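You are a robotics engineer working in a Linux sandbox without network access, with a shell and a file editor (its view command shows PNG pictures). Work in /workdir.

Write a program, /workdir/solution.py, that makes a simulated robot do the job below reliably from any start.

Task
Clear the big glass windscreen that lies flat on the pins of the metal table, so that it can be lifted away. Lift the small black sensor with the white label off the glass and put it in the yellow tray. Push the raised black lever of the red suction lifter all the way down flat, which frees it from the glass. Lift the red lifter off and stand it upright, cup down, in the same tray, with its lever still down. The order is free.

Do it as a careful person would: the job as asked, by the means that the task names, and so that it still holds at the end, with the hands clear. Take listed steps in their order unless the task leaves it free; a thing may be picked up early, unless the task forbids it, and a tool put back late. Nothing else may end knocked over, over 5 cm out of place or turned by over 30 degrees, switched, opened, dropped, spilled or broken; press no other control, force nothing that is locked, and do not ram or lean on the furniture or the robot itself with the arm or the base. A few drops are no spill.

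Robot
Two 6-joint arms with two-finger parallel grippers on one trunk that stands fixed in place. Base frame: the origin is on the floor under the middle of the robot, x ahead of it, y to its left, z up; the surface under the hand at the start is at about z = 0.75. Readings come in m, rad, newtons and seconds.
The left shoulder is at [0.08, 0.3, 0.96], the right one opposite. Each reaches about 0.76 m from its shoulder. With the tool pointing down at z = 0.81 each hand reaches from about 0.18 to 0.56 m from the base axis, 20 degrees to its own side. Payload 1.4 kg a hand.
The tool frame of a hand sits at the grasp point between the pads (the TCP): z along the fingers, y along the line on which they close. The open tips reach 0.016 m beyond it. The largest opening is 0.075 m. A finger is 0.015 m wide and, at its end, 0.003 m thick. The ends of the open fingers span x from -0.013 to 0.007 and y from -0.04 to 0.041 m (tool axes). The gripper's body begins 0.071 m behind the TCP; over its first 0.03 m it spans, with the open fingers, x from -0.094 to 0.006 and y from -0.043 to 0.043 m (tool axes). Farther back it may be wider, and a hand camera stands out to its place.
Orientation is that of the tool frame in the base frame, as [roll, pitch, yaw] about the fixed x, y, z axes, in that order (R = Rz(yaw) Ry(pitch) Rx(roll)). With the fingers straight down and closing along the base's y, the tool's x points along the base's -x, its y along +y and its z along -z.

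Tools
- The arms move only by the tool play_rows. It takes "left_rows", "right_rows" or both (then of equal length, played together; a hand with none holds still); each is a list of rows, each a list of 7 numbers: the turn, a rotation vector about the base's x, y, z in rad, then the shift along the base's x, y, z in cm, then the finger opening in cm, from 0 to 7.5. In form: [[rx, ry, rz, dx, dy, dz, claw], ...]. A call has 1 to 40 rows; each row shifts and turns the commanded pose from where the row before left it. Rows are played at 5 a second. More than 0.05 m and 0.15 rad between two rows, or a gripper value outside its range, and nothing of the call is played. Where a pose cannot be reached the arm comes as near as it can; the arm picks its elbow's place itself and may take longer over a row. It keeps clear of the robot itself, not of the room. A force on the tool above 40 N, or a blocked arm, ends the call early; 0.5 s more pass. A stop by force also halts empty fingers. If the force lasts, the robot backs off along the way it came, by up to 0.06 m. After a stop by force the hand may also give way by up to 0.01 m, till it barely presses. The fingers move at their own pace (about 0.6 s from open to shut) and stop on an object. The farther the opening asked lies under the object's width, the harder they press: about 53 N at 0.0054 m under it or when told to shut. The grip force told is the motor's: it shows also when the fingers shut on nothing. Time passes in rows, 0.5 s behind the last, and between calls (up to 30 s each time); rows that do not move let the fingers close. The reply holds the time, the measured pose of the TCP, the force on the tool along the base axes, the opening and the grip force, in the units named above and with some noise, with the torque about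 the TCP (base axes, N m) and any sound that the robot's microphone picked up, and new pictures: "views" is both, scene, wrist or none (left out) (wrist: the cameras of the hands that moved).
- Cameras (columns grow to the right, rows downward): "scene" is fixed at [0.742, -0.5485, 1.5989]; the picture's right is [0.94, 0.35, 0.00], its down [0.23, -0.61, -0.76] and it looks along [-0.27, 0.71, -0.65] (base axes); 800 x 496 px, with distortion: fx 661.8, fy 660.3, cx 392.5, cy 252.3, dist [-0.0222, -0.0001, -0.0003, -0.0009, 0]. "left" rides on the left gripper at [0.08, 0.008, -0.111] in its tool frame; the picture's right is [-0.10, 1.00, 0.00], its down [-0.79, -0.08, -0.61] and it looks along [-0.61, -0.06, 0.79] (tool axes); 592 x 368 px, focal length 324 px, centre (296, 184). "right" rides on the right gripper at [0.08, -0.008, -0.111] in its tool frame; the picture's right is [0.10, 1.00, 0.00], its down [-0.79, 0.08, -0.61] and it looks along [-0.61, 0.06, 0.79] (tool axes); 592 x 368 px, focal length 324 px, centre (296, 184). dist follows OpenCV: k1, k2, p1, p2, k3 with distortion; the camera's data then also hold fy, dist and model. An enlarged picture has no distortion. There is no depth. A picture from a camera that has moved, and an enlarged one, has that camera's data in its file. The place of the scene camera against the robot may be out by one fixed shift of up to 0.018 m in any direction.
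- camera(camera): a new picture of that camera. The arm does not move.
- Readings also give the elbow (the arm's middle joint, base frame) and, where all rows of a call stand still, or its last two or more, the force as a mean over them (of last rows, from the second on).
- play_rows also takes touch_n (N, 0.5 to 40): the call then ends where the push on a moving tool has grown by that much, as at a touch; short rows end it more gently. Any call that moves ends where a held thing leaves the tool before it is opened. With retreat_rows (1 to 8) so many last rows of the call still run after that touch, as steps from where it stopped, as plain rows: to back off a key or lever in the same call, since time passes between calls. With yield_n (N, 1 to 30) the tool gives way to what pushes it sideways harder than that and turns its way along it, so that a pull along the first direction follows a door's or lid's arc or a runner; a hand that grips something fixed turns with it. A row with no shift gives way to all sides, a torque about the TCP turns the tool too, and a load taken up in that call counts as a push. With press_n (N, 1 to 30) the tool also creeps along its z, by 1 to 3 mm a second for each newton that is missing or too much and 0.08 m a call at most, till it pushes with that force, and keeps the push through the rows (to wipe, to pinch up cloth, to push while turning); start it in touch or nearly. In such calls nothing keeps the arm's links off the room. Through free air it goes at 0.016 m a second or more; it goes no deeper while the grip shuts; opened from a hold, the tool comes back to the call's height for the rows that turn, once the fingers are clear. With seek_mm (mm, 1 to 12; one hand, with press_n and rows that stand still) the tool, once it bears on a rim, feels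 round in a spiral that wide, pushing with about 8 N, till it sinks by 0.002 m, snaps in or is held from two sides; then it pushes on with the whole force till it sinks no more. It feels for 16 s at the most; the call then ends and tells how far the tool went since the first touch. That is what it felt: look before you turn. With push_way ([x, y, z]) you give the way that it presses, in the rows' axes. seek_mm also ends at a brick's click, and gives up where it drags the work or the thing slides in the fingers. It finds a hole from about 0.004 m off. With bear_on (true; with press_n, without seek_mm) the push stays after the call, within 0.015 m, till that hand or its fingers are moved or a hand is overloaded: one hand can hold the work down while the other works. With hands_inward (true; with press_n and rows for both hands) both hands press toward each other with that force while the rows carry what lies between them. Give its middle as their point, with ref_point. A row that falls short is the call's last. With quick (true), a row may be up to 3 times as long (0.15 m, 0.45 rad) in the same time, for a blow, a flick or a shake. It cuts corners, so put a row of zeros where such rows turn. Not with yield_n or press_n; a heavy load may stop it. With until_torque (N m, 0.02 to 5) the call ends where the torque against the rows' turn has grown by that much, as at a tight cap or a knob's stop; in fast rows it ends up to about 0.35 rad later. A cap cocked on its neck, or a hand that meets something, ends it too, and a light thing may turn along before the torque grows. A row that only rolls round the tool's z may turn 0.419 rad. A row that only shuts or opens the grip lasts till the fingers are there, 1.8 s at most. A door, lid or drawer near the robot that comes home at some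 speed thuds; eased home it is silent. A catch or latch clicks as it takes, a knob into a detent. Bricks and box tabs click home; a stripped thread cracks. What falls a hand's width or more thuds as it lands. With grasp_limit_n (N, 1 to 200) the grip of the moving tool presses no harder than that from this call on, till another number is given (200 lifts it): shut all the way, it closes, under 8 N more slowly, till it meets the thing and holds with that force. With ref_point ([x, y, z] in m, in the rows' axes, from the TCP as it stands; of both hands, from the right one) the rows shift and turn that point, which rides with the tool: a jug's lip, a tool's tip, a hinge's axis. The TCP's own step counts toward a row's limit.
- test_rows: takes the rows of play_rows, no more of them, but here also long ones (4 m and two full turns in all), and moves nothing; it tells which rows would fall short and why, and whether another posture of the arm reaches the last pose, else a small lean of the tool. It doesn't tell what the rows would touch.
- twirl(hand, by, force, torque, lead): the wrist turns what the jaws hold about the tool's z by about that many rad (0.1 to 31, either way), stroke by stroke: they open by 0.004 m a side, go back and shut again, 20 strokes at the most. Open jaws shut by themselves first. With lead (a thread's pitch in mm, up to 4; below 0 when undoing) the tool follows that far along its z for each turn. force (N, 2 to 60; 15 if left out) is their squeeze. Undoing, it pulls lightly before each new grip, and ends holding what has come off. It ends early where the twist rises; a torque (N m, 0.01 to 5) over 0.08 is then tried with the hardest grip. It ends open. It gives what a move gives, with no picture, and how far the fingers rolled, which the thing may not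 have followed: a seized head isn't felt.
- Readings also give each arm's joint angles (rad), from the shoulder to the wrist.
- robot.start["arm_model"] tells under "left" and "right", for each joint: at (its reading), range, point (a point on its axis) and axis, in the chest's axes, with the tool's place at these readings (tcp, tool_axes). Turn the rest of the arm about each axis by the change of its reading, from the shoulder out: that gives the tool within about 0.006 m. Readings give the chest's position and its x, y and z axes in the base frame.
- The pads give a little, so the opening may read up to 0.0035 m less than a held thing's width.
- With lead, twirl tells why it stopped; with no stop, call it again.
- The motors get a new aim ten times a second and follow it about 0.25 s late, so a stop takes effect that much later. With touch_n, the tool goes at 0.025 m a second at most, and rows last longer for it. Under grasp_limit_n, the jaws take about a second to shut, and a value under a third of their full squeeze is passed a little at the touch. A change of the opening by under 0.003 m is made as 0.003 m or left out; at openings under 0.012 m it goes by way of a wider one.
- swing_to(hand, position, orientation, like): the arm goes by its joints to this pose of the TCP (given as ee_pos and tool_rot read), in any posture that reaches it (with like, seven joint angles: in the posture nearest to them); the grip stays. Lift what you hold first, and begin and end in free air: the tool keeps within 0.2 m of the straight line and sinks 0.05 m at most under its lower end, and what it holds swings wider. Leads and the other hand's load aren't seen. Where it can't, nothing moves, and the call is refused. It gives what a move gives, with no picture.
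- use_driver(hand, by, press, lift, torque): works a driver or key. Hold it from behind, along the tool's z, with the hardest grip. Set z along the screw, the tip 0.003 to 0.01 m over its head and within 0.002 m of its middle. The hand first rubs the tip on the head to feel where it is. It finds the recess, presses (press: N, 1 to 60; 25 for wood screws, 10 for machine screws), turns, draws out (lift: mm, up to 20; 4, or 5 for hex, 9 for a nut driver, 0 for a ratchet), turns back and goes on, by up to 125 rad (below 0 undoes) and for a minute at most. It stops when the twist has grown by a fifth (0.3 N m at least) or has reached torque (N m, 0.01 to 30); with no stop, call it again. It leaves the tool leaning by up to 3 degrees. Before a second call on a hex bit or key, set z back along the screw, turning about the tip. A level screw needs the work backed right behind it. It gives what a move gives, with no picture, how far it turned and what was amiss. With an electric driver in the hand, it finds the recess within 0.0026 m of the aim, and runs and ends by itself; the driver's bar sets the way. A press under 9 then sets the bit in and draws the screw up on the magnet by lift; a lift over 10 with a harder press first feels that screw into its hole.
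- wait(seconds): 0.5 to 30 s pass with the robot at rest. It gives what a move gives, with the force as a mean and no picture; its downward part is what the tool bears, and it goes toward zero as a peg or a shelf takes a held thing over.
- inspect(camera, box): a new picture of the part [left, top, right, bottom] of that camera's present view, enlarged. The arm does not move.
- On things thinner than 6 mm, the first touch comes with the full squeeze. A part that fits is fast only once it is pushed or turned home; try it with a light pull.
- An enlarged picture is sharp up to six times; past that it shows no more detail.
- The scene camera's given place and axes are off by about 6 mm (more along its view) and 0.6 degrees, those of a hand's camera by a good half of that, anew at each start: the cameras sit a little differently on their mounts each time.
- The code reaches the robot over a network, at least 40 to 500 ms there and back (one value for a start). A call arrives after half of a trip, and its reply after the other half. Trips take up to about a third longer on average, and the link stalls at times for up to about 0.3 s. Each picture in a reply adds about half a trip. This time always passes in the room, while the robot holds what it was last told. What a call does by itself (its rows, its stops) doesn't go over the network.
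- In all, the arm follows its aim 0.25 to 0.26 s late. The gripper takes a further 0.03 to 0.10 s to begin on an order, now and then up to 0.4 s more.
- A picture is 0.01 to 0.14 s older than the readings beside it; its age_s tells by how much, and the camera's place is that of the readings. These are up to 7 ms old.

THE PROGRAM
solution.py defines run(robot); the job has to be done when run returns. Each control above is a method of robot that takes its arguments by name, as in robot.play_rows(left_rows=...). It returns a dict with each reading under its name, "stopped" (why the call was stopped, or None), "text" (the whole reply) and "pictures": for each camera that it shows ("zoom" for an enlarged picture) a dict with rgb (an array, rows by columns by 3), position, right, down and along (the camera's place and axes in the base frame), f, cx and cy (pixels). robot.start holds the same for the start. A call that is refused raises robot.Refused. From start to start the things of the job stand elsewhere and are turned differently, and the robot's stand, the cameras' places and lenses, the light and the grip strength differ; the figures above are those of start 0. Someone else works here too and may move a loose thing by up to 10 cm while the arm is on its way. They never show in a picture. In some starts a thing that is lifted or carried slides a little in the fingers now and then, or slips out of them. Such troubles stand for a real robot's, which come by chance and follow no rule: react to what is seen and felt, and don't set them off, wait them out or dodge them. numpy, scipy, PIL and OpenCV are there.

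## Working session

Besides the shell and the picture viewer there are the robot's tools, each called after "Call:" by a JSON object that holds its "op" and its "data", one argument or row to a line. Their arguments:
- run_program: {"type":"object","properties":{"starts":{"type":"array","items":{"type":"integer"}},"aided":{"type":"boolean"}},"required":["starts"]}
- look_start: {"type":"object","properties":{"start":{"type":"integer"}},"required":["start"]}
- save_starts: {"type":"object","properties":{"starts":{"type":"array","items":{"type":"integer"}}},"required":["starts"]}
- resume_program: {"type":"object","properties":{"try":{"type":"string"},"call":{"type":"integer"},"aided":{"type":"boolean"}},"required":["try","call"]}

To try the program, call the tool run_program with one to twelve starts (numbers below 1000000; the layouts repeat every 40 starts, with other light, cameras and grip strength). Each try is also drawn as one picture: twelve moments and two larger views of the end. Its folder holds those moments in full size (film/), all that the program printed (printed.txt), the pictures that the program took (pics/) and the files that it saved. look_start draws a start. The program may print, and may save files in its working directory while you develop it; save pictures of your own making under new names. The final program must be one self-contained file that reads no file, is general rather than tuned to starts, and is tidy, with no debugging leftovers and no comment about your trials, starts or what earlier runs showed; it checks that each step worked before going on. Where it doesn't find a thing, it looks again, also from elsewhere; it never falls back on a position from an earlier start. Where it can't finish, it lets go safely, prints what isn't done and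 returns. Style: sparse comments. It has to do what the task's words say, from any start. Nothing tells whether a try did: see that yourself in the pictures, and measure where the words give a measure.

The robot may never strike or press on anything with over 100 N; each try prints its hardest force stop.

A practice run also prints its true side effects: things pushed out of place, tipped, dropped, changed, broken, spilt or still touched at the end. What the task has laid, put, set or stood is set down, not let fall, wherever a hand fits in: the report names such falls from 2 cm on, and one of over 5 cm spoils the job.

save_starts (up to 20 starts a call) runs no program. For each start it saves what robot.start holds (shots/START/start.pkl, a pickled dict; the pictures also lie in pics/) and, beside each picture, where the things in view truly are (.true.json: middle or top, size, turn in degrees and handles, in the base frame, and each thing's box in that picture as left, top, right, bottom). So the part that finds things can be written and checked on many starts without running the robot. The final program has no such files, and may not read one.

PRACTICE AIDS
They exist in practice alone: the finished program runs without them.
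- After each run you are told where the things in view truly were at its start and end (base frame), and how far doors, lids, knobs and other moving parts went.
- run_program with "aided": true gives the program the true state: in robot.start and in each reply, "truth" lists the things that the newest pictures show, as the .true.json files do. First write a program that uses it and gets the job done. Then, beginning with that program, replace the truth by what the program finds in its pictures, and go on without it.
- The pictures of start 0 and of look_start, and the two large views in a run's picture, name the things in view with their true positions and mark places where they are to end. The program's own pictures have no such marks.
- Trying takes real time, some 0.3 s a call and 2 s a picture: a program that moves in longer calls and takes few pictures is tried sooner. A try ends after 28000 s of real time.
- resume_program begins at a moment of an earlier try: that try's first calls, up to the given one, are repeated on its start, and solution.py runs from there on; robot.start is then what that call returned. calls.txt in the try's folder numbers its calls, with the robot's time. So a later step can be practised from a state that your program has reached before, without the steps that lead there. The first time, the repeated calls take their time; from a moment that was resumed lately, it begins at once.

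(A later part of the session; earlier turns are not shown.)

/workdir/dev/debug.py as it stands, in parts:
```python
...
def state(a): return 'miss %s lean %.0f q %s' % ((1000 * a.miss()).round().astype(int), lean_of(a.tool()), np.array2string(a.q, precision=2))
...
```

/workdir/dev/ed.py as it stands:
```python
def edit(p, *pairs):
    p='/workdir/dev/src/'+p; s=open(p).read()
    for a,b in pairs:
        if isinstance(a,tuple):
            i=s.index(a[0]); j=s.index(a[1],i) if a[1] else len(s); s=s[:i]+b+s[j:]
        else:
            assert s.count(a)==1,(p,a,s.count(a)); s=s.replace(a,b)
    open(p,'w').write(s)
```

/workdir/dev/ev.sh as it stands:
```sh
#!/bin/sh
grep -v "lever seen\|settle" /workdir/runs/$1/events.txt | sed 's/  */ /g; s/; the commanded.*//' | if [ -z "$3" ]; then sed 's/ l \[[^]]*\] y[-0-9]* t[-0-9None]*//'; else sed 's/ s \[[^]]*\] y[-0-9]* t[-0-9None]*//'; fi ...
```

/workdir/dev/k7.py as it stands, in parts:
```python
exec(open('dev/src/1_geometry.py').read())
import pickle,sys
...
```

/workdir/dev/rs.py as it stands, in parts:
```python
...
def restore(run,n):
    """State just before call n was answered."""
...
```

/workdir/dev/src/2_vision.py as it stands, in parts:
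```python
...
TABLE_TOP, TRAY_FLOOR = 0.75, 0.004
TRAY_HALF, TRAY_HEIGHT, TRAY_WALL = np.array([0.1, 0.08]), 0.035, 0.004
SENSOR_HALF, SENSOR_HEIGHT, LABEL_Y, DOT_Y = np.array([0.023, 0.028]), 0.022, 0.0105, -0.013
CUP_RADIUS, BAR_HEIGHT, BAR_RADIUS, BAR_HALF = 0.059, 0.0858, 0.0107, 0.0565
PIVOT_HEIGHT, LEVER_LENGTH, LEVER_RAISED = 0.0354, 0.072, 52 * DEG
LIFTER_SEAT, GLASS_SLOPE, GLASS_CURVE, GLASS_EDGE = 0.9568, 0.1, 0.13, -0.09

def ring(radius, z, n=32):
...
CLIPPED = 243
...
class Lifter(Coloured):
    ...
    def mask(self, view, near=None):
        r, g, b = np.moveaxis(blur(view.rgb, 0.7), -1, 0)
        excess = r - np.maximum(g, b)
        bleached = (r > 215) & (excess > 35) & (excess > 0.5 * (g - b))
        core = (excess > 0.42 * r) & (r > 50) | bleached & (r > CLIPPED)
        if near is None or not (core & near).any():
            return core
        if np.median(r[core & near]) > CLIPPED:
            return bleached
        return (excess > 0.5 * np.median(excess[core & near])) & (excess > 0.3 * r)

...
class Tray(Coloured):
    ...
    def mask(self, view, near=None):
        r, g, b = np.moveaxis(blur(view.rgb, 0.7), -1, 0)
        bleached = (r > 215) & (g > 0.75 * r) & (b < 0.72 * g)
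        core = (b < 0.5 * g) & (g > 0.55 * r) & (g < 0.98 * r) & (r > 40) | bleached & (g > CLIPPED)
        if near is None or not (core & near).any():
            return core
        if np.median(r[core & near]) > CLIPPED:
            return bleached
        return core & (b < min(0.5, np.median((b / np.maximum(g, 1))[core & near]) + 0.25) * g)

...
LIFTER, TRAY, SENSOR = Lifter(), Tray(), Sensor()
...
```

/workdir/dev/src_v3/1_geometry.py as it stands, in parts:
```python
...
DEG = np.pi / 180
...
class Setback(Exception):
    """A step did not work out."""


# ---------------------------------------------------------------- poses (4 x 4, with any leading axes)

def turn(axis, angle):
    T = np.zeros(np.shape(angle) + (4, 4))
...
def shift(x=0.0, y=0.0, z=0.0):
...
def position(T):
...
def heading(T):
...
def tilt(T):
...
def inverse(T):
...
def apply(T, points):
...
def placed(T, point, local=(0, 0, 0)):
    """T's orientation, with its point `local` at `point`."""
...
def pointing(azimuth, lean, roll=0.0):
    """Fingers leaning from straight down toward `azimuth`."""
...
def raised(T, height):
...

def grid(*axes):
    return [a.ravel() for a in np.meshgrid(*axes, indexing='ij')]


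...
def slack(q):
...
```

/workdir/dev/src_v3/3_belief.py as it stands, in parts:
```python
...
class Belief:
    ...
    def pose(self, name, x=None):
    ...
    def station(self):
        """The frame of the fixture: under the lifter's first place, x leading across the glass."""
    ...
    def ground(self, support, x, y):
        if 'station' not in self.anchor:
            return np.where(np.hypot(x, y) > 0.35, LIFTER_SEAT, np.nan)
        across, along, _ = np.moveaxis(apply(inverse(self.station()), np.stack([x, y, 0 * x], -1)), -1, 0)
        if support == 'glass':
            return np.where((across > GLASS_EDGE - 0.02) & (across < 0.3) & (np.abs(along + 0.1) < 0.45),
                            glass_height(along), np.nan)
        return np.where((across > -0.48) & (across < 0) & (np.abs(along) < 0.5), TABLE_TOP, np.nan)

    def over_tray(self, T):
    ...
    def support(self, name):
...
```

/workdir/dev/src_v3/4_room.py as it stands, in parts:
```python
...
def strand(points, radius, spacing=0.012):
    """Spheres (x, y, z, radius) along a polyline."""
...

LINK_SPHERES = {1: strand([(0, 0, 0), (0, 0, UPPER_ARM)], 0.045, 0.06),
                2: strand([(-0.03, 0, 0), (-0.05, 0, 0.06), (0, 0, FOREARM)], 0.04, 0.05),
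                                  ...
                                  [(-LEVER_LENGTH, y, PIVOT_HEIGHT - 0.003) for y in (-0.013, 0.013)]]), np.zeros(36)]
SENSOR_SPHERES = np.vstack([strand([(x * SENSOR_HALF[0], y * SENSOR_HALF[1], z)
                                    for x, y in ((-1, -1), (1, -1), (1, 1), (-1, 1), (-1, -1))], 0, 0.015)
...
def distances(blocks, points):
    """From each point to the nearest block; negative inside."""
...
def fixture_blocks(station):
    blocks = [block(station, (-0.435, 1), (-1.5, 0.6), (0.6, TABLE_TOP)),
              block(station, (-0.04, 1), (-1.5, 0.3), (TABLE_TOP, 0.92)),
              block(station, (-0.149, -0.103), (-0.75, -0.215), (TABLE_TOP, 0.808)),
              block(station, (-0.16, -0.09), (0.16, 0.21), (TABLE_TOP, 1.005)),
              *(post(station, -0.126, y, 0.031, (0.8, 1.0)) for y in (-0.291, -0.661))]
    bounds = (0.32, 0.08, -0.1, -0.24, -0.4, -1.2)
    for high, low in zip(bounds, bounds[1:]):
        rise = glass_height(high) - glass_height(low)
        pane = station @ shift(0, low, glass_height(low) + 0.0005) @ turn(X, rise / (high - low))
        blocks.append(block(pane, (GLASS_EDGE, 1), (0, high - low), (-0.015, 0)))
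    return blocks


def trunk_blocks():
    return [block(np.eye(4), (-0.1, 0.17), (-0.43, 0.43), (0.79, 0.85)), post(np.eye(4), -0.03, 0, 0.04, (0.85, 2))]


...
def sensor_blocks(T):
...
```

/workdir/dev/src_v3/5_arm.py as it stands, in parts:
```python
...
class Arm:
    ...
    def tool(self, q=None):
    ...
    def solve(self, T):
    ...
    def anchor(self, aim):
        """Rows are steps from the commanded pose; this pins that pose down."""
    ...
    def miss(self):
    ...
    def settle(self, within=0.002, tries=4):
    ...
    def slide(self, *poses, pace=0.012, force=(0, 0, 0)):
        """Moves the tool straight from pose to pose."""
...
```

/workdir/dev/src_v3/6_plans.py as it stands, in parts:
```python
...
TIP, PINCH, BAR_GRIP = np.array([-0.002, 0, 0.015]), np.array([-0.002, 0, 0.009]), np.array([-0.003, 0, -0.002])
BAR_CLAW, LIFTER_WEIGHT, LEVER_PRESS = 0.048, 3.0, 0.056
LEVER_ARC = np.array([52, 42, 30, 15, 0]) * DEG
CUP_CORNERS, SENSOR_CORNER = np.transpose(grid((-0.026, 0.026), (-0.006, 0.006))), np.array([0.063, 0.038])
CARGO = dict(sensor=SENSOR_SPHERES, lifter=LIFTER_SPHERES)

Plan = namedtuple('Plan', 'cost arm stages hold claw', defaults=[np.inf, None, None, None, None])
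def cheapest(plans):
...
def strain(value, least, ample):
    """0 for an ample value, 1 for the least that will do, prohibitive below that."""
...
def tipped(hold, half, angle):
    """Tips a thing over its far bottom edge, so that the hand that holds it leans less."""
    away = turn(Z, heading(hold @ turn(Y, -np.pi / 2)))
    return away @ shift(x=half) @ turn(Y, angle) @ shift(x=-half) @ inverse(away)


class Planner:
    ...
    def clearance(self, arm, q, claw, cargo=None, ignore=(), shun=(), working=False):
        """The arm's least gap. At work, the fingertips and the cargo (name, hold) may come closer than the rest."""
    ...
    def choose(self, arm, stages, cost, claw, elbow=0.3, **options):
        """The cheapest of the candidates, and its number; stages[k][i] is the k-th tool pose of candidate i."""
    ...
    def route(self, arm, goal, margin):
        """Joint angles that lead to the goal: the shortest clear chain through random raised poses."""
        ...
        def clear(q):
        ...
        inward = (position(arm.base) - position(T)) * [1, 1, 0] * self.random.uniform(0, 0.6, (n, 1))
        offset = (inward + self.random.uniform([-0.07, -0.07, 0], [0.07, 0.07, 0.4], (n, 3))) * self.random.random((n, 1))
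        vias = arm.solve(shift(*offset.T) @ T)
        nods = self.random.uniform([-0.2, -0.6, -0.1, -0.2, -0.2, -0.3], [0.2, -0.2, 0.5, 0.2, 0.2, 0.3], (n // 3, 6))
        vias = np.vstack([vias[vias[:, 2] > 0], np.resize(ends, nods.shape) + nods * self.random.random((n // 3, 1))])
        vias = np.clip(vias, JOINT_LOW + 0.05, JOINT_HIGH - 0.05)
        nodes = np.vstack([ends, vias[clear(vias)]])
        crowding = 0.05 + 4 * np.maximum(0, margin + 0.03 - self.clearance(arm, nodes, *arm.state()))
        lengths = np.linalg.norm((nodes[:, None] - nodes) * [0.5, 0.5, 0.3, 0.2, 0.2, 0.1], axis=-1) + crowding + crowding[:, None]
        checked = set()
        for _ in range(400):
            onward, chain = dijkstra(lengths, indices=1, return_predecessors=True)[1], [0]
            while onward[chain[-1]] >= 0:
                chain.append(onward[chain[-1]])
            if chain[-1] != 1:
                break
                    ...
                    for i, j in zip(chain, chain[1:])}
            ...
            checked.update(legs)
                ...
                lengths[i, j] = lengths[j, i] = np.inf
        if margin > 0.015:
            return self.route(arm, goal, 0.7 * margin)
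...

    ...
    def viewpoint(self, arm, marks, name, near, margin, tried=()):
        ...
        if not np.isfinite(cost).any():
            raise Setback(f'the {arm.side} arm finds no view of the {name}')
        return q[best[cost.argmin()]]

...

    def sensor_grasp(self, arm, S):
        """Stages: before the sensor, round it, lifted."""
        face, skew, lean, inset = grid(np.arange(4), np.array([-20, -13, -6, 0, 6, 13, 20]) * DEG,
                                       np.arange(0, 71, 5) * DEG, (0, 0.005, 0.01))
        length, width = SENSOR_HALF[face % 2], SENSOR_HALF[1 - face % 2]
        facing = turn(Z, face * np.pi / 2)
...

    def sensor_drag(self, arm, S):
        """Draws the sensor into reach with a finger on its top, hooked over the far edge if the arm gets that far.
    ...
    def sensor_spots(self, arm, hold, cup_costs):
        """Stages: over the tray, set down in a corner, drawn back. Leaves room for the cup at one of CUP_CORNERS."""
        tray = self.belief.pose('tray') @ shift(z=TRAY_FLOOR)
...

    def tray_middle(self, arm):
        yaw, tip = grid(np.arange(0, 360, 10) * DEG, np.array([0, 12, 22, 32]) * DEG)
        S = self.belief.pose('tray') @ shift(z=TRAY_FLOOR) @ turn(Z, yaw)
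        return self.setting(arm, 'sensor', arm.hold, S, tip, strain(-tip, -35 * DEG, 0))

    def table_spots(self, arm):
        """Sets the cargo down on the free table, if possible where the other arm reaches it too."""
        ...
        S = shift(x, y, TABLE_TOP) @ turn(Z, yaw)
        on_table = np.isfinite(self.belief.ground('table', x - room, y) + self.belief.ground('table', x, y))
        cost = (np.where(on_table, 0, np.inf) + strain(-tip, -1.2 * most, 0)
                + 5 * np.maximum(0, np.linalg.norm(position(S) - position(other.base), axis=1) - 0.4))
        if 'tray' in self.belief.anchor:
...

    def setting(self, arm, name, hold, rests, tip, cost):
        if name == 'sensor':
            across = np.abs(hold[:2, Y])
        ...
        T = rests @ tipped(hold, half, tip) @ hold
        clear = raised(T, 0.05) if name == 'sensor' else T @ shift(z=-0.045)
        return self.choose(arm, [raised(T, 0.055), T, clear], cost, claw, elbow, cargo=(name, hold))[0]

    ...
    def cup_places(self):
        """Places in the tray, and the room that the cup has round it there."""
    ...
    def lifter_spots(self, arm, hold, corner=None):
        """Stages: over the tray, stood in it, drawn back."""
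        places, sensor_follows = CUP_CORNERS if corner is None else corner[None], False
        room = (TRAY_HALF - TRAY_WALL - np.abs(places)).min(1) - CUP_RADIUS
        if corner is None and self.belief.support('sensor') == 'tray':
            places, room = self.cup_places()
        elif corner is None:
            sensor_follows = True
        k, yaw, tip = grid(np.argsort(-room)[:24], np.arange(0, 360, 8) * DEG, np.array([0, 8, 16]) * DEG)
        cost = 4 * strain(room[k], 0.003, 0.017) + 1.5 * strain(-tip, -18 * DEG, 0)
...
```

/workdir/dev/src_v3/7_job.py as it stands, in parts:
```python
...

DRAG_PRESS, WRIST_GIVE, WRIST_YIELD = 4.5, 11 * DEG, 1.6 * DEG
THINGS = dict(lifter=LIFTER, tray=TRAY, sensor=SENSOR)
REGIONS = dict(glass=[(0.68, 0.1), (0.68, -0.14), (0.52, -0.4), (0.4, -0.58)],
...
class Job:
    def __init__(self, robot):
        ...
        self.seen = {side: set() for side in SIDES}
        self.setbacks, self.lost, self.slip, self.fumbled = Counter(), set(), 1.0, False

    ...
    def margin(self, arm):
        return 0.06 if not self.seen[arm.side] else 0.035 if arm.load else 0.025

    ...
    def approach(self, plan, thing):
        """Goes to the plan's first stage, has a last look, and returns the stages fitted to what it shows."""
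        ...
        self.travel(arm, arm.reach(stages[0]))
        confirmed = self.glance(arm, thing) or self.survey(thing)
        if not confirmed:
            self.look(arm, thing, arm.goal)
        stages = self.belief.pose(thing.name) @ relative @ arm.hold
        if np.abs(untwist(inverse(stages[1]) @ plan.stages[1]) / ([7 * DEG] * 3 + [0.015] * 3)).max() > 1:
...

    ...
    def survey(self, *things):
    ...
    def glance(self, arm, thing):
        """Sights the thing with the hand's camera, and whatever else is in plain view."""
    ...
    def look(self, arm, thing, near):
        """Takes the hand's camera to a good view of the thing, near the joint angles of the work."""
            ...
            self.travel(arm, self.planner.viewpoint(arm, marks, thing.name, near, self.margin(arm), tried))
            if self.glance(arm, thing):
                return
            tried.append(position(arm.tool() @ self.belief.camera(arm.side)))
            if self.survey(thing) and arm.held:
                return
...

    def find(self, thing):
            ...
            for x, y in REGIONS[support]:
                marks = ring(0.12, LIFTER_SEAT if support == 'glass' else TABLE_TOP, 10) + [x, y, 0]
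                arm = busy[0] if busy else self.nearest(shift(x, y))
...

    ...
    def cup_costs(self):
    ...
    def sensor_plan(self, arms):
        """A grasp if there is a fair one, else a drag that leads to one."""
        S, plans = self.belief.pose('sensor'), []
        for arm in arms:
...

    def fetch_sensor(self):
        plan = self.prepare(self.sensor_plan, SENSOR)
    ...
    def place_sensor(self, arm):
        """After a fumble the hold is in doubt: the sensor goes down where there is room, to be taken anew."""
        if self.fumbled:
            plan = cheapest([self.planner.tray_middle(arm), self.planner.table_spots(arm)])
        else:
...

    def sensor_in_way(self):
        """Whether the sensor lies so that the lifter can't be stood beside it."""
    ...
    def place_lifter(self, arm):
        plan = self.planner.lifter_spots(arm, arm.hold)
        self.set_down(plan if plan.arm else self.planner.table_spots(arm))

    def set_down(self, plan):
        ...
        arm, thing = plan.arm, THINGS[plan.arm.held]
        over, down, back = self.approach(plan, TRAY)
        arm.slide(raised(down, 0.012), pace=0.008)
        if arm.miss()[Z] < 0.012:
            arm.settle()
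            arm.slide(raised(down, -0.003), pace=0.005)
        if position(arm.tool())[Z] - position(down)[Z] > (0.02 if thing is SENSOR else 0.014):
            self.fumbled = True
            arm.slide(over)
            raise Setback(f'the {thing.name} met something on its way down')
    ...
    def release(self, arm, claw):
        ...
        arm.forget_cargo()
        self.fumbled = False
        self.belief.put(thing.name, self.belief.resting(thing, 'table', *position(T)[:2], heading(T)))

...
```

View /tmp/p.png

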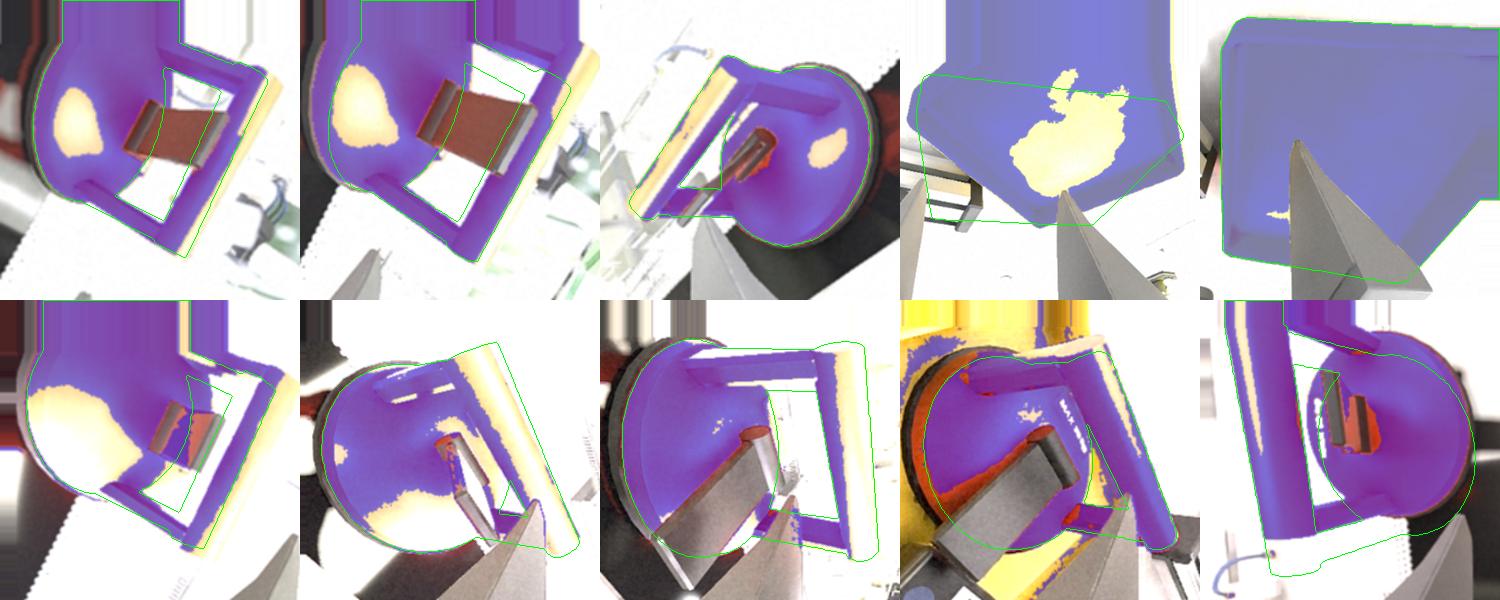

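```bash
cd /workdir && export OMP_NUM_THREADS=1; python3 - <<'E'
exec(open('dev/ed.py').read())
edit('2_vision.py',
("""        bleached = (r > 215) & (excess > 35) & (excess > 0.5 * (g - b))
        core = (excess > 0.42 * r) & (r > 50) | bleached & (r > CLIPPED)
""","""        core = (excess > 0.42 * r) & (r > 50) | (r > CLIPPED) & (excess > np.maximum(45, 0.7 * (g - b)))
"""),
("""            return bleached
        return (excess""","""            return (r > 200) & (r - b > 0.3 * np.median((r - b)[core & near])) & (g - b < 90)
        return (excess"""),
("""        bleached = (r > 215) & (g > 0.75 * r) & (b < 0.72 * g)
        core = (b < 0.5 * g) & (g > 0.55 * r) & (g < 0.98 * r) & (r > 40) | bleached & (g > CLIPPED)
""","""        core = (b < 0.5 * g) & (g > 0.55 * r) & (g < 0.98 * r) & (r > 40) | (np.minimum(r, g) > CLIPPED) & (b < 0.7 * g)
"""),
("""            return bleached
        return core &""","""            return (r > 200) & (g > 0.7 * r) & (g - b > 0.35 * np.median((g - b)[core & near]))
        return core &"""),
)
E
python3 /tmp/a.py; echo; python3 dev/vt.py 2,4,8 lifter,tray
```

```text
12 8 1.00/1.00 | 12 11 0.46/0.84 | 12 15 0.88/1.00 | 12 22 0.99/1.00 | 12 26 1.00/1.00 | 12 29 1.00/1.00 | 12 36 1.00/1.00 | 12 40 1.00/1.00 | 12 44 0.99/1.00 | 12 51 0.95/1.00 | 12 54 1.00/1.00 | 12 57 1.00/1.00 | 12 59 1.00/0.85 | 12 62 1.00/1.00 | 12 65 1.00/1.00 | 12 71 1.00/1.00 | 12 74 1.00/1.00 | 12 77 1.00/1.00 | 2 7 0.47/0.68 | 2 55 0.62/1.00 | 2 70 0.61/0.89 | 2 132 0.34/1.00 | 14 65 0.77/1.00 | 
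lifter 72 of 75 median q 1.00
  gain 2.0 ok 68 q10 0.72 err med 0.2 p90 1.0 max 5.2 [('2', 67), ('11', 15), ('14', 7), ('19', 144)]
  gain 4.0 ok 64 q10 0.53 err med 0.9 p90 2.6 max 6.6 [('2', 132), ('2', 135), ('11', 15), ('11', 153), ('14', 152), ('18', 8), ('20', 146), ('21', 118)]
  gain 8.0 ok 59 q10 0.47 err med 1.2 p90 2.5 max 10.4 [('2', 7), ('2', 67), ('2', 132), ('2', 135), ('4', 109), ('4', 111), ('11', 15), ('14', 155)]
tray 37 of 43 median q 1.00
  gain 2.0 ok 35 q10 0.79 err med 0.3 p90 1.1 max 1.8 [('14', 9), ('21', 38)]
  gain 4.0 ok 32 q10 0.50 err med 1.7 p90 6.1 max 12.6 [('2', 53), ('14', 67), ('14', 124), ('20', 144), ('21', 38)]
  gain 8.0 ok 33 q10 0.55 err med 1.6 p90 7.9 max 12.9 [('2', 135), ('14', 124), ('20', 144), ('21', 118)]
```

```bash
cd /workdir && grep -n -B14 -A3 "SETBACK in place_lifter the lifter met" runs/028_start18/events.txt | sed 's/  */ /g; s/ s \[[^]]*\] y[-0-9]* t[-0-9None]*//' | cut -c1-170 | cut -d- -f2- ; echo; grep -B12 "SETBACK in place_lifter the lifter met" runs/028_start8/events.txt | sed 's/  */ /g; s/ s \[[^]]*\] y[-0-9]* t[-0-9None]*//' | cut -c1-170; echo; dev/ev.sh 028_start8 335-352 l | tail -14
```

```text
 83 260.8 slide [ 0 2 -12] [ 677 157 1074] HELD[ 4 -7 -2] tray[57 29] l [ 670 157 1038] y0 t5 -0.0
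 86 263.8 settle [0 0 0] trim [-0. -0.4 -0.8 -0.1 -0. -0.1]
 86 263.8 PLACE_LIFTER
 86 263.8 APPROACH cost 3.5 lean 62
 99 279.4 travel left miss [ 1 -3 4] lean 62 q [-1.16 0.83 1.09 0.95 -1.11 0.31] HELD[-3 -5 0] tray[57 29] l [362 -59 870] y21 t7 tray[-28 -3]
100 279.4 hold [-0.1 0.4 -0.1] [0.2 0.7 2.4]
100 279.4 sight tray hand ok 1.00/0.2 d [-2.6 3.9 -3.3] range 0.25 err [-3 -5 1 0]
103 282.8 slide [ 1 -2 4] [364 -58 906] HELD[ 2 -1 2] tray[57 29] l [357 -61 868] y20 t7 tray[-26 -8] -0.0
115 294.5 settle [ 0 2 -2] trim [-0.2 -0.1 -0.4 0.5 -0.4 -0.3]
115 294.5 spot [-30 -11 12] yaw 112 tilt 8 tray err [-3 -5 1 0]
120 299.2 slide [ 1 -2 5] [364 -59 863] HELD[ 2 -1 3] tray[57 30] l [357 -62 824] y21 t6 tray[-25 -8] -0.0
132 310.9 settle [1 0 4] trim [-0.2 0.4 0.5 1.3 2.9 0.3]
136 314.7 slide [ 3 -2 19] [366 -58 862] HELD[2 1 2] tray[57 32] l [360 -62 824] y20 t5 tray[-25 -5] -0.0
141 319.4 slide [ -5 4 -14] [359 -52 888] HELD[ 2 -1 2] tray[57 29] l [350 -53 850] y19 t9 tray[-33 -10] -0.0
106:141 319.4 SETBACK in place_lifter the lifter met something on its way down
141 319.4 PLACE_LIFTER
141 319.4 APPROACH cost 3.4 lean 62
144 322.4 travel left miss [ -4 4 -14] lean 60 q [-1.17 0.86 1.11 0.99 -1.08 0.31] HELD[ 2 -1 2] tray[57 29] l [350 -53 850] y19 t9 tray[-33 -10]

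191 392.9 sight tray hand MISS 1.00/0.0 d [0. 0. 0.] range 0.23 err [-6 -1 1 0]
192 392.9 sight tray scene MISS 0.02/0.2 0.10/0.2 d [0. 0. 0.] range 1.33 err [-6 -1 1 0]
192 392.9 LOOK tray
197 399.3 travel left miss [ 0 -1 2] lean 67 q [-1.25 0.3 2.01 0.26 -1.12 0.78] HELD[-5 0 1] tray[56 26] l [323 68 883] y9 t11 tray[21 75]
198 399.3 hold [-0.1 -0.5 0.1] [0.3 0.1 0.1]
198 399.3 sight tray hand ok 1.00/0.5 d [-5. 2.8 -0.7] range 0.30 err [-7 0 1 -1]
203 405.1 travel left miss [1 0 4] lean 63 q [-1.05 0.45 1.89 -0.17 -0.72 1.14] HELD[-3 4 5] tray[56 26] l [403 -8 864] y-5 t7 tray[-38 -18]
206 408.2 slide [1 0 4] [407 -6 904] HELD[-3 4 5] tray[56 26] l [403 -8 864] y-5 t7 tray[-38 -18] -0.0
212 414.5 settle [ 0 1 -1] trim [-0. -0.2 -0. -0.3 0.3 -0.1]
212 414.5 spot [33 13 12] yaw 96 tilt 8 tray err [-7 0 1 -1]
217 419.6 slide [ 4 -5 15] [410 -10 872] HELD[-5 3 5] tray[63 30] l [409 -13 832] y-5 t5 tray[-36 -19] -0.0
221 423.9 slide [1 1 0] [407 -4 900] HELD[-3 3 6] tray[63 30] l [403 -5 859] y-5 t7 tray[-29 -11] -0.0
221 423.9 SETBACK in place_lifter the lifter met something on its way down

346 540.4 SETBACK in look the left arm finds no view of the tray
346 540.4 SETBACK in approach the left arm finds no view of the tray
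347 540.4 sight tray scene MISS 0.24/0.5 0.24/0.5 d [0. 0. 0.] range 1.34 err [-11 8 1 -2]
347 540.4 sight sensor scene MISS -1.09/1.0 -1.06/1.0 -1.87/1.0 -0.70/1.0 d [0. 0. 0.] range 1.37 err [-11 4 0 -2]
347 540.4 APPROACH cost 0.1 lean 71
350 555.4 travel left miss [-1 0 1] lean 71 q [-1.21 0.91 1.31 -0.36 -0.38 1.47] HELD[-10 -1 9] tray[56 27] l [ 389 -239 846] y-39 t1 tray[-262 -38]
351 555.4 hold [0.1 0.3 0.1] [-0.1 0. -0.2]
351 555.4 sight tray hand MISS -1.00/1.0 d [0. 0. 0.] range 0.24 err [-11 8 1 -2]
352 555.4 sight tray scene MISS 0.25/0.5 0.25/0.5 d [0. 0. 0.] range 1.34 err [-11 8 1 -2]
352 555.4 LOOK tray
352 555.4 SETBACK in look the left arm finds no view of the tray
352 555.4 SETBACK in approach the left arm finds no view of the tray
352 555.4 left [-0.9 -0.8 1.9 1.8 -0.5 -4.2] [14.4 5.2 6.3] [ 0.2 0.4 -0.2] [ 2.1 -1.7 0.5]
352 555.4 right [-0. -0. -0. -0. 0. -0.] [ 0. -0. -0.] [-0.1 0. 0.3] [1.3 0.7 1.2]
```

```bash
cd /workdir && export OMP_NUM_THREADS=1; python3 - <<'E'
exec(open('dev/ed.py').read())
edit('1_geometry.py',
('''    """A step did not work out."""
''','''    """A step did not work out."""


class NoView(Setback):
    """The hand's camera cannot be brought to see a thing."""
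'''),
("""def grid(*axes):""",'''def passing(nodes, point):
    """How closely the straight way between any two nodes passes a point."""
    ways, onward = nodes - nodes[:, None], point - nodes[:, None]
    share = np.clip((onward * ways).sum(-1) / ((ways ** 2).sum(-1) + 1e-9), 0, 1)
    return np.linalg.norm(share[..., None] * ways - onward, axis=-1)


def grid(*axes):'''))
edit('2_vision.py',
("LIFTER_SEAT, GLASS_SLOPE, GLASS_CURVE, GLASS_EDGE = 0.9568, 0.1, 0.13, -0.09","LIFTER_SEAT, GLASS_SLOPE, GLASS_CURVE, GLASS_EDGE, TABLE_EDGE = 0.9568, 0.1, 0.13, -0.09, -0.435"))
edit('3_belief.py',("(across > -0.48)","(across > TABLE_EDGE - 0.04)"))
edit('4_room.py',("(-0.435, 1), (-1.5, 0.6)","(TABLE_EDGE, 1), (-1.5, 0.6)"),
("(-0.1, 0.17), (-0.43, 0.43), (0.79, 0.85))","(-0.1, SHELF_EDGE), (-0.43, 0.43), (0.8, 0.85))"),
("LINK_SPHERES = {","SHELF_EDGE = 0.156\nLINK_SPHERES = {"),
("strand([(x * SENSOR_HALF[0], y * SENSOR_HALF[1], z)","strand([(*(SENSOR_HALF - 0.004) * (x, y), z)"))
edit('6_plans.py',
(("        lengths = np.linalg.norm((nodes[:, None] - nodes)","        if margin > 0.015:"),
"""        lengths = np.linalg.norm((nodes[:, None] - nodes) * LEVERS, axis=-1) + crowding + crowding[:, None]
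        checked = set()
        for _ in range(200):
            onward, chain = dijkstra(lengths, indices=1, return_predecessors=True)[1], [0]
            while onward[chain[-1]] >= 0:
                chain.append(onward[chain[-1]])
            if chain[-1] != 1:
                break
            legs = {(i, j): np.linspace(nodes[i], nodes[j], 3 + int(np.abs(nodes[i] - nodes[j]).sum() / 0.08))
                    for i, j in zip(chain, chain[1:])}
            blocked = {leg: q[~free] for leg, q in legs.items() if leg not in checked and not (free := clear(q)).all()}
            checked.update(legs)
            if not blocked:
                return np.vstack(list(legs.values()))
            for (i, j), q in blocked.items():
                lengths += 0.05 * (passing(nodes * LEVERS, q[len(q) // 2] * LEVERS) < 0.04)
                lengths[i, j] = lengths[j, i] = np.inf
"""),
("CARGO = dict(","LEVERS = np.array([0.5, 0.5, 0.3, 0.2, 0.2, 0.1])\nCARGO = dict("),
("raise Setback(f'the {arm.side} arm finds no view","raise NoView(f'the {arm.side} arm finds no view"),
("""    def sensor_grasp(self, arm, S):
        \"\"\"Stages: before the sensor, round it, lifted.\"\"\"
        face, skew, lean, inset = grid(np.arange(4), np.array([-20, -13, -6, 0, 6, 13, 20]) * DEG,
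                                       np.arange(0, 71, 5) * DEG, (0, 0.005, 0.01))
""","""    def sensor_grasps(self, arm, S):
        return [self.sensor_grasp(arm, S, faces, leans) for faces in ((0, 2), (1, 3)) for leans in np.split(GRASP_LEANS, 3)]

    def sensor_grasp(self, arm, S, faces=range(4), leans=GRASP_LEANS):
        \"\"\"Stages: before the sensor, round it, lifted.\"\"\"
        face, skew, lean, inset = grid(faces, np.array([-20, -13, -6, 0, 6, 13, 20]) * DEG, leans, (0, 0.005, 0.01))
"""),
("LEVER_ARC = np.array([52, 42, 30, 15, 0]) * DEG","LEVER_ARC, GRASP_LEANS = np.array([52, 42, 30, 15, 0]) * DEG, np.arange(0, 71, 5) * DEG"),
(("""        \"\"\"Stages: over the tray, set down in a corner""","    def tray_middle"),
"""        \"\"\"The sensor goes down clear of the walls and then into a corner, leaving room for the cup at one of CUP_CORNERS.\"\"\"
        tray = self.belief.pose('tray') @ shift(z=TRAY_FLOOR)
        sx, sy, gx, gy, quarter, askew, tip = grid((-1, 1), (-1, 1), (0.002, 0.006, 0.011, 0.016), (0.003, 0.01, 0.016, 0.023, 0.035),
                                                   np.arange(4) * np.pi / 2, np.array([-25, -12, 0, 12, 25]) * DEG, SENSOR_TIPS)
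        turned = turn(Z, quarter + askew)
        reach = TRAY_HALF - TRAY_WALL - np.abs(turned[:, :2, :2]) @ SENSOR_HALF
        S = shift(sx * (reach[:, X] - gx), sy * (reach[:, Y] - gy)) @ turned
        cups = CUP_CORNERS if self.belief.support('lifter') != 'tray' else position(inverse(tray) @ self.belief.pose('lifter'))[None, :2]
        room = distances(sensor_blocks(np.eye(4)), apply(inverse(S), np.c_[cups, np.zeros(len(cups))])) - CUP_RADIUS
        cost = (cup_costs + 3 * strain(room, 0.003, 0.02)).min(1) + strain(-tip, -35 * DEG, 0)
        under_shelf = position(tray @ S)[:, X] < SHELF_EDGE + 0.04
        aside = -np.c_[sx, sy] * np.maximum(np.where(under_shelf, 0.035, 0.012)[:, None] - np.c_[gx, gy], 0)
        return self.setting(arm, 'sensor', hold, tray @ S, tip, cost, aside @ tray[:3, :2].T)

"""),
("grid(np.arange(0, 360, 10) * DEG, np.array([0, 12, 22, 32]) * DEG)","grid(np.arange(0, 360, 10) * DEG, SENSOR_TIPS)"),
("LEVERS = np.array","SENSOR_TIPS = np.array([0, 12, 22, 32]) * DEG\nLEVERS = np.array"),
("""        on_table = np.isfinite(self.belief.ground('table', x - room, y) + self.belief.ground('table', x, y))
        cost = (np.where(on_table, 0, np.inf) + strain(-tip, -1.2 * most, 0)
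""","""        across = position(inverse(self.belief.station()) @ S)[:, X]
        cost = (strain(across - TABLE_EDGE, room, room + 0.04) + strain(GLASS_EDGE - across, room, room + 0.04) + strain(-tip, -1.2 * most, 0)
"""),
("""    def setting(self, arm, name, hold, rests, tip, cost):
""","""    def setting(self, arm, name, hold, rests, tip, cost, aside=np.zeros(3)):
        \"\"\"Stages: over the place, just above it, set down, drawn back.\"\"\"
"""),
("""        clear = raised(T, 0.05) if name == 'sensor' else T @ shift(z=-0.045)
        return self.choose(arm, [raised(T, 0.055), T, clear], cost""","""        low, clear = shift(*aside.T) @ raised(T, 0.012), raised(T, 0.05) if name == 'sensor' else T @ shift(z=-0.045)
        return self.choose(arm, [raised(low, 0.043), low, T, clear], cost"""),
("""        \"\"\"Stages: over the tray, stood in it, drawn back.\"\"\"
        places, sensor_follows = CUP_CORNERS if corner is None else corner[None], False
        room = (TRAY_HALF - TRAY_WALL - np.abs(places)).min(1) - CUP_RADIUS
        if corner is None and self.belief.support('sensor') == 'tray':
            places, room = self.cup_places()
        elif corner is None:
            sensor_follows = True
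""","""        \"\"\"Beside the sensor if that is in the tray already, else at one of CUP_CORNERS.\"\"\"
        sensor_follows = corner is None and self.belief.support('sensor') != 'tray'
        if corner is None and not sensor_follows:
            places, room = self.cup_places()
        else:
            places = CUP_CORNERS if sensor_follows else corner[None]
            room = (TRAY_HALF - TRAY_WALL - np.abs(places)).min(1) - CUP_RADIUS
"""),
)
edit('7_job.py',
("self.setbacks, self.lost, self.slip, self.fumbled = Counter(), set(), 1.0, False","self.setbacks, self.lost, self.slip, self.fumbles = Counter(), set(), 1.0, 0"),
("""        return 0.06 if not self.seen[arm.side] else 0.035 if arm.load else 0.025""",
"""        return (0.06, 0.045, 0.035 if arm.load else 0.025)[min(2, len(self.seen[arm.side]))]"""),
("""        confirmed = self.glance(arm, thing) or self.survey(thing)
        if not confirmed:
            self.look(arm, thing, arm.goal)
""","""        bound_for_table = arm.held and not self.belief.over_tray(stages[1] @ inverse(arm.hold))
        confirmed = self.glance(arm, thing) or self.survey(thing) or bound_for_table
        if not confirmed:
            try:
                self.look(arm, thing, arm.goal)
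            except NoView:
                if not arm.held:
                    raise
"""),
("marks = ring(0.12, LIFTER_SEAT","marks = ring(0.17 if thing is TRAY else 0.12, LIFTER_SEAT"),
("""                if self.glance(arm, thing):
                    return
        self.setbacks""","""                if self.glance(arm, thing):
                    self.seen[arm.side].discard(thing.name)
                    return
        self.setbacks"""),
(("        S, plans = self.belief.pose('sensor'), []","    def fetch_sensor"),
"""        S, cup_costs, best = self.belief.pose('sensor'), self.cup_costs(), Plan()
        on_glass = self.belief.support('sensor') == 'glass'
        for arm in arms:
            plans = self.planner.sensor_grasps(arm, S)
            if on_glass and cheapest(plans).cost > 3:
                drag = self.planner.sensor_drag(arm, S)
                plans.append(drag._replace(cost=drag.cost + 1))
            for plan in sorted(plans, key=lambda plan: plan.cost):
                if plan.cost + 1 < best.cost:
                    hold = placed(pointing(0, 45 * DEG), (0, 0, 0.013), PINCH) if plan.hold is None else plan.hold
                    onward = self.planner.sensor_spots(arm, hold, cup_costs).cost
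                    best = cheapest([best, plan._replace(cost=plan.cost + (min(onward, REGRASP) if on_glass else onward))])
        return best

"""),
("DRAG_PRESS, WRIST_GIVE, WRIST_YIELD = 4.5, 11 * DEG, 1.6 * DEG","DRAG_PRESS, WRIST_GIVE, WRIST_YIELD = 4.5, 11 * DEG, 1.6 * DEG\nREGRASP = 5"),
(("        if self.fumbled:\n            plan = cheapest([self.planner.tray_middle","    def sensor_in_way"),
"""        plan = self.planner.tray_middle(arm) if self.fumbles else self.planner.sensor_spots(arm, arm.hold, self.cup_costs())
        if self.fumbles or not plan.arm or plan.cost > REGRASP + 3 and self.belief.support('sensor') == 'glass':
            plan = cheapest([plan, self.planner.table_spots(arm)])
        self.set_down(plan)

"""),
("self.set_down(plan if plan.arm else self.planner.table_spots(arm))","self.set_down(plan if plan.arm and self.fumbles < 3 else self.planner.table_spots(arm))"),
("""        over, down, back = self.approach(plan, TRAY)
        arm.slide(raised(down, 0.012), pace=0.008)
        if arm.miss()[Z] < 0.012:
            arm.settle()
""","""        over, low, down, back = self.approach(plan, TRAY)
        arm.slide(low, pace=0.008)
        if arm.miss()[Z] < 0.012:
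            arm.settle()
            if thing is SENSOR:
                arm.slide(raised(down, 0.008), pace=0.005)
"""),
("            self.fumbled = True\n            arm.slide(over)","            self.fumbles += 1\n            arm.slide(low, over)"),
("        self.fumbled = False\n","        self.fumbles = 0\n"),
)
E
sed -i 's/T = inverse(s.belief.pose(.tray.)) @ r\[1\]/T = inverse(s.belief.pose("tray")) @ r[2]/' dev/debug.py
cat > /tmp/a.py <<'E'
exec(open('dev/rs.py').read())
j=restore('028_start15',104); a=j.arms[0]; p=j.planner
plan=p.lifter_spots(a,a.hold); q=a.solve(plan.stages)
for _ in range(4):
    t=time.time(); r=p.route(a,q[0],0.035); print(r.shape,position(a.tool(r))[:,2].max(),p.clearance(a,r,*a.state())[:-3].min(),time.time()-t)
j=restore('028_start17',12); p=j.planner
t=time.time(); cc=j.cup_costs(); print(cc,time.time()-t); tr=j.belief.pose('tray')
for a in j.arms:
  for face in (0,1):
    for lean in (0,20,38,55,70):
        hold=turn(Z,face*np.pi/2)@placed(pointing(0,lean*DEG),(0,0,0.0105+0.004*np.sin(lean*DEG)),PINCH)
        pl=p.sensor_spots(a,hold,cc); print(a.side,face,lean,'%.1f'%pl.cost, pl.arm and position(inverse(tr)@pl.stages[2]@inverse(hold))[:2],end=' | ')
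t=time.time(); pl=j.sensor_plan(j.arms); print('\n',pl.cost,pl.arm.side,time.time()-t)
E
python3 /tmp/a.py
```

```text
(54, 6) 1.1065125209080042 0.04333264496279938 0.4423694610595703
(50, 6) 1.1100666014243759 0.037260113845287934 0.5533242225646973
(53, 6) 1.1102425395887714 0.03679678800606214 0.633845329284668
(55, 6) 1.1597759253995126 0.04148412184493924 0.5603852272033691
[18.574 18.574  0.     0.   ] 1.7568020820617676
left 0 0 inf None | left 0 20 inf None | left 0 38 inf None | left 0 55 21.6 [0.055 0.04 ] | left 0 70 21.9 [0.056 0.039] | left 1 0 inf None | left 1 20 inf None | left 1 38 20.1 [0.061 0.031] | left 1 55 20.1 [0.058 0.037] | left 1 70 20.2 [0.058 0.036] | right 0 0 19.3 [ 0.071 -0.025] | right 0 20 19.7 [ 0.062 -0.028] | right 0 38 20.9 [ 0.059 -0.032] | right 0 55 22.2 [0.057 0.036] | right 0 70 inf None | right 1 0 20.0 [0.057 0.038] | right 1 20 19.9 [0.057 0.038] | right 1 38 20.2 [0.06  0.033] | right 1 55 20.5 [0.06  0.035] | right 1 70 20.5 [0.06  0.035] | 
 5.983713948730789 right 4.200261116027832
```

```bash
cd /workdir && export OMP_NUM_THREADS=1; python3 - <<'E'
exec(open('dev/ed.py').read())
edit('6_plans.py',
("SENSOR_TIPS = np.array([0, 12, 22, 32])","SENSOR_TIPS = np.array([-16, 0, 12, 22, 32])"),
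('''    """Tips a thing over its far bottom edge, so that the hand that holds it leans less."""
    away = turn(Z, heading(hold @ turn(Y, -np.pi / 2)))
    return away @ shift(x=half) @ turn(Y, angle) @ shift(x=-half) @ inverse(away)''',
'''    """Tips a thing over a bottom edge, so that the hand that holds it leans less by the angle."""
    edge = turn(Z, heading(hold @ turn(Y, -np.pi / 2))) @ shift(x=np.copysign(half, angle))
    return edge @ turn(Y, angle) @ inverse(edge)'''),
(".min(1) + strain(-tip, -35 * DEG, 0)",".min(1) + strain(-np.abs(tip), -35 * DEG, 0)"),
("S, tip, strain(-tip, -35 * DEG, 0))","S, tip, strain(-np.abs(tip), -35 * DEG, 0))"))
E
cat >> /tmp/a.py <<'E'
print(np.degrees(np.arccos(-pl.stages[1][2,2])))
for g in p.sensor_grasps(j.arms[1],j.belief.pose('sensor')): print(g.cost, g.arm and np.degrees(np.arccos(-g.stages[1][2,2])))
for lean in (0,20):
    hold=placed(pointing(0,lean*DEG),(0,0,0.0105),PINCH); a=j.arms[1]
    pl=p.sensor_spots(a,hold,cc); print(position(pl.stages),a.solve(pl.stages),p.clearance(a,a.solve(pl.stages),pl.claw,('sensor',hold),working=True))
E
python3 /tmp/a.py | tail -n +5
```

```text
[18.574 18.574  0.     0.   ] 1.86968994140625
left 0 0 inf None | left 0 20 inf None | left 0 38 21.8 [ 0.059 -0.04 ] | left 0 55 21.6 [0.055 0.04 ] | left 0 70 21.9 [0.056 0.039] | left 1 0 inf None | left 1 20 19.8 [0.061 0.032] | left 1 38 20.1 [0.061 0.031] | left 1 55 20.1 [0.058 0.037] | left 1 70 20.2 [0.058 0.036] | right 0 0 19.3 [ 0.071 -0.025] | right 0 20 19.7 [ 0.062 -0.028] | right 0 38 20.9 [ 0.059 -0.032] | right 0 55 22.2 [0.057 0.036] | right 0 70 inf None | right 1 0 20.0 [0.057 0.038] | right 1 20 19.9 [0.057 0.038] | right 1 38 20.2 [0.06  0.033] | right 1 55 20.5 [0.06  0.035] | right 1 70 20.5 [0.06  0.035] | 
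 5.983713948730789 right 3.679121732711792
37.84107284372274
inf None
1.0612698585457694 46.8861541495462
1.1431919240739405 51.87976613851444
inf None
0.9837139487307885 37.84107284372274
1.191120086436612 47.82972050007399
[[ 0.25  -0.298  0.827]
 [ 0.25  -0.298  0.784]
 [ 0.258 -0.303  0.772]
 [ 0.258 -0.303  0.822]] [[-0.087  0.066  2.195  0.863 -0.024  0.434]
 [-0.087  0.221  2.257  0.646 -0.024  0.434]
 [-0.103  0.296  2.229  0.6   -0.024  0.417]
 [-0.103  0.114  2.167  0.843 -0.024  0.417]] [0.042 0.03  0.013 0.049]
[[ 0.245 -0.298  0.831]
 [ 0.245 -0.298  0.788]
 [ 0.25  -0.301  0.776]
 [ 0.25  -0.301  0.826]] [[-0.063 -0.1    2.317  0.793  0.061  0.664]
 [-0.063  0.071  2.394  0.545  0.061  0.664]
 [-0.076  0.145  2.388  0.477  0.06   0.652]
 [-0.076 -0.061  2.308  0.762  0.06   0.652]] [0.046 0.031 0.019 0.049]
```

```bash
cd /workdir && export OMP_NUM_THREADS=1; cat > /tmp/a.py <<'E'
exec(open('dev/rs.py').read())
j=restore('028_start17',12); p=j.planner; tr=j.belief.pose('tray'); print(position(tr),heading(tr)/DEG)
def choose(arm,stages,cost,claw,elbow=0.3,**o):
    stages=np.array(stages); S=inverse(tr)@stages[2]@inverse(o['cargo'][1]); ok=np.isfinite(cost)&(cost<15)
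    q=arm.solve(stages[:,ok]); s=slack(q).min(0); S=S[ok][s>0.03]; c=cost[ok][s>0.03]; q=q[:,s>0.03]
    if not len(S): print('none',ok.sum()); return Plan(),None
    g=p.clearance(arm,q,claw,working=True,**o); i=g.min(0).argmax()
    print(ok.sum(),len(S),'gap',g[:,i],'at',position(S[i]),'yaw %.0f tilt %.0f cost %.1f'%(heading(S[i])/DEG,tilt(S[i])/DEG,c[i]),position(arm.tool(q[2,i])),q[2,i]); return Plan(),None
p.choose=choose
for a in j.arms:
  for face in (0,1):
    for lean in (0,20,38,55):
        hold=turn(Z,face*np.pi/2)@placed(pointing(0,lean*DEG),(0,0,0.0105+0.004*np.sin(lean*DEG)),PINCH)
        print(a.side,face,lean,end=' '); p.sensor_spots(a,hold,np.array([18.5,18.5,0,0]))
E
python3 /tmp/a.py
```

```text
[ 0.21  -0.247  0.749] -28.681825722872677
left 0 0 1540 81 gap [ 0.032  0.014 -0.005  0.002] at [-0.053  0.043  0.016] yaw 65 tilt 32 cost 2.9 [ 0.191 -0.179  0.784] [-1.052  1.008  1.074  1.     0.551 -1.706]
left 0 20 1540 245 gap [ 0.028  0.016 -0.005  0.002] at [-0.053  0.043  0.016] yaw 65 tilt 32 cost 2.9 [ 0.189 -0.18   0.786] [-1.158  0.981  0.964  1.163  0.197 -1.797]
left 0 38 1540 451 gap [ 0.021  0.017 -0.006 -0.009] at [-0.055  0.041  0.01 ] yaw -115 tilt 16 cost 2.3 [ 0.191 -0.178  0.777] [-1.086  0.967  1.124  0.861  0.929  1.324]
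left 0 55 1540 664 gap [ 0.016 -0.002 -0.012  0.001] at [-0.058  0.042  0.016] yaw 12 tilt 32 cost 2.7 [ 0.181 -0.184  0.786] [-1.372  0.965  0.934  1.057 -0.365 -1.045]
left 1 0 1540 95 gap [0.013 0.019 0.001 0.009] at [-0.046  0.04   0.014] yaw -25 tilt 22 cost 3.4 [ 0.193 -0.187  0.784] [-1.105  1.018  0.969  1.1    0.373 -1.751]
left 1 20 1540 268 gap [ 0.009  0.002 -0.003  0.005] at [-0.047  0.039  0.012] yaw 155 tilt 16 cost 3.2 [ 0.196 -0.185  0.78 ] [-1.181  0.988  0.953  1.039  0.606  1.275]
left 1 38 1540 466 gap [0.009 0.017 0.004 0.005] at [-0.047  0.039  0.012] yaw 155 tilt 16 cost 3.2 [ 0.197 -0.184  0.778] [-1.081  0.994  1.063  0.901  0.93   1.332]
left 1 55 1540 704 gap [ 0.004  0.013 -0.002 -0.   ] at [-0.047  0.038  0.004] yaw 155 tilt 0 cost 3.0 [ 0.193 -0.186  0.772] [-1.086  1.009  1.072  0.864  0.946  1.319]
right 0 0 1540 944 gap [0.006 0.009 0.008 0.002] at [-0.044  0.036  0.016] yaw -25 tilt 32 cost 3.8 [ 0.194 -0.201  0.784] [-0.014  0.477  2.262  0.756 -0.465  0.856]
right 0 20 1540 624 gap [ 0.013  0.014 -0.002 -0.001] at [-0.054  0.038  0.016] yaw -0 tilt 32 cost 3.5 [ 0.187 -0.192  0.786] [ 0.346  0.238  2.319  0.704 -0.18   0.854]
right 0 38 1540 329 gap [ 0.004  0.004 -0.004  0.012] at [-0.058  0.039  0.016] yaw 25 tilt 32 cost 3.5 [ 0.182 -0.185  0.786] [0.646 0.035 2.452 0.546 0.051 0.729]
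right 0 55 1540 98 gap [-0.001 -0.001 -0.009  0.01 ] at [-0.058  0.039  0.016] yaw 25 tilt 32 cost 3.5 [ 0.18  -0.185  0.786] [ 0.879 -0.146  2.636  0.373  0.312  0.926]
right 1 0 1540 821 gap [0.013 0.019 0.001 0.009] at [-0.046  0.04   0.014] yaw -25 tilt 22 cost 3.4 [ 0.193 -0.187  0.784] [ 0.677  0.535  1.952  1.018 -0.033  0.056]
right 1 20 1540 514 gap [0.031 0.024 0.001 0.004] at [-0.053  0.043  0.019] yaw -90 tilt 32 cost 3.8 [ 0.19  -0.188  0.788] [ 0.359  0.237  2.3    0.722 -0.182  0.866]
right 1 38 1540 276 gap [ 0.     0.    -0.001  0.   ] at [-0.057  0.041  0.014] yaw -65 tilt 22 cost 2.8 [ 0.18  -0.184  0.785] [ 0.778 -0.077  2.566  0.432  0.194  0.845]
right 1 55 1540 69 gap [ 0.     0.    -0.004  0.013] at [-0.055  0.042  0.019] yaw -65 tilt 32 cost 3.3 [ 0.184 -0.184  0.788] [ 0.863 -0.149  2.621  0.386  0.308  0.909]
```

```bash
cd /workdir && export OMP_NUM_THREADS=1; cat > /tmp/a.py <<'E'
exec(open('dev/rs.py').read())
for d in (0.015,0.025,0.032):
  j=restore('028_start17',12); p=j.planner; j.belief.anchor['tray']=j.belief.anchor['tray']@shift(x=d); tr=j.belief.pose('tray'); cc=j.cup_costs(); print('\n',d,cc)
  for a in j.arms:
    for face in (0,1):
      for lean in (0,20,38,47):
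        hold=turn(Z,face*np.pi/2)@placed(pointing(0,lean*DEG),(0,0,0.0105+0.004*np.sin(lean*DEG)),PINCH)
        pl=p.sensor_spots(a,hold,cc); print(a.side[0],face,lean,'%.1f'%pl.cost, pl.arm and (1000*position(inverse(tr)@pl.stages[2]@inverse(hold))[:2]).astype(int),end=' | ')
E
python3 /tmp/a.py
```

```text
 0.015 [18.574 18.574  0.     0.   ]
l 0 0 inf None | l 0 20 inf None | l 0 38 21.8 [ 58 -39] | l 0 47 21.7 [55 39] | l 1 0 inf None | l 1 20 19.9 [60 31] | l 1 38 20.2 [61 30] | l 1 47 19.9 [57 37] | r 0 0 2.1 [-54  36] | r 0 20 2.8 [-58  31] | r 0 38 20.9 [58 31] | r 0 47 22.0 [ 65 -32] | r 1 0 2.2 [-55  38] | r 1 20 2.0 [-59  34] | r 1 38 4.1 [-57  38] | r 1 47 20.3 [60 32] | 
 0.025 [18.574 18.574  0.     0.   ]
l 0 0 inf None | l 0 20 4.2 [-57  36] | l 0 38 21.8 [ 58 -39] | l 0 47 22.0 [55 39] | l 1 0 2.5 [-57  31] | l 1 20 3.4 [-55  34] | l 1 38 3.6 [-56  21] | l 1 47 20.2 [57 37] | r 0 0 1.1 [-64  33] | r 0 20 1.2 [-67  31] | r 0 38 3.3 [-62  28] | r 0 47 20.9 [ 58 -31] | r 1 0 1.6 [-61  31] | r 1 20 1.9 [-60  32] | r 1 38 3.0 [-61  36] | r 1 47 4.1 [-57  38] | 
 0.032 [18.574  0.748  0.     0.   ]
l 0 0 inf None | l 0 20 4.3 [-57  36] | l 0 38 4.0 [ 58 -39] | l 0 47 22.2 [55 39] | l 1 0 2.4 [-60  26] | l 1 20 2.6 [-56  31] | l 1 38 2.3 [-61  21] | l 1 47 2.9 [-52  37] | r 0 0 0.9 [-70  24] | r 0 20 1.2 [70 24] | r 0 38 2.3 [ 61 -31] | r 0 47 3.1 [ 58 -31] | r 1 0 1.4 [-57  37] | r 1 20 1.5 [-60  32] | r 1 38 2.4 [ 58 -36] | r 1 47 2.7 [ 57 -38] | 
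```

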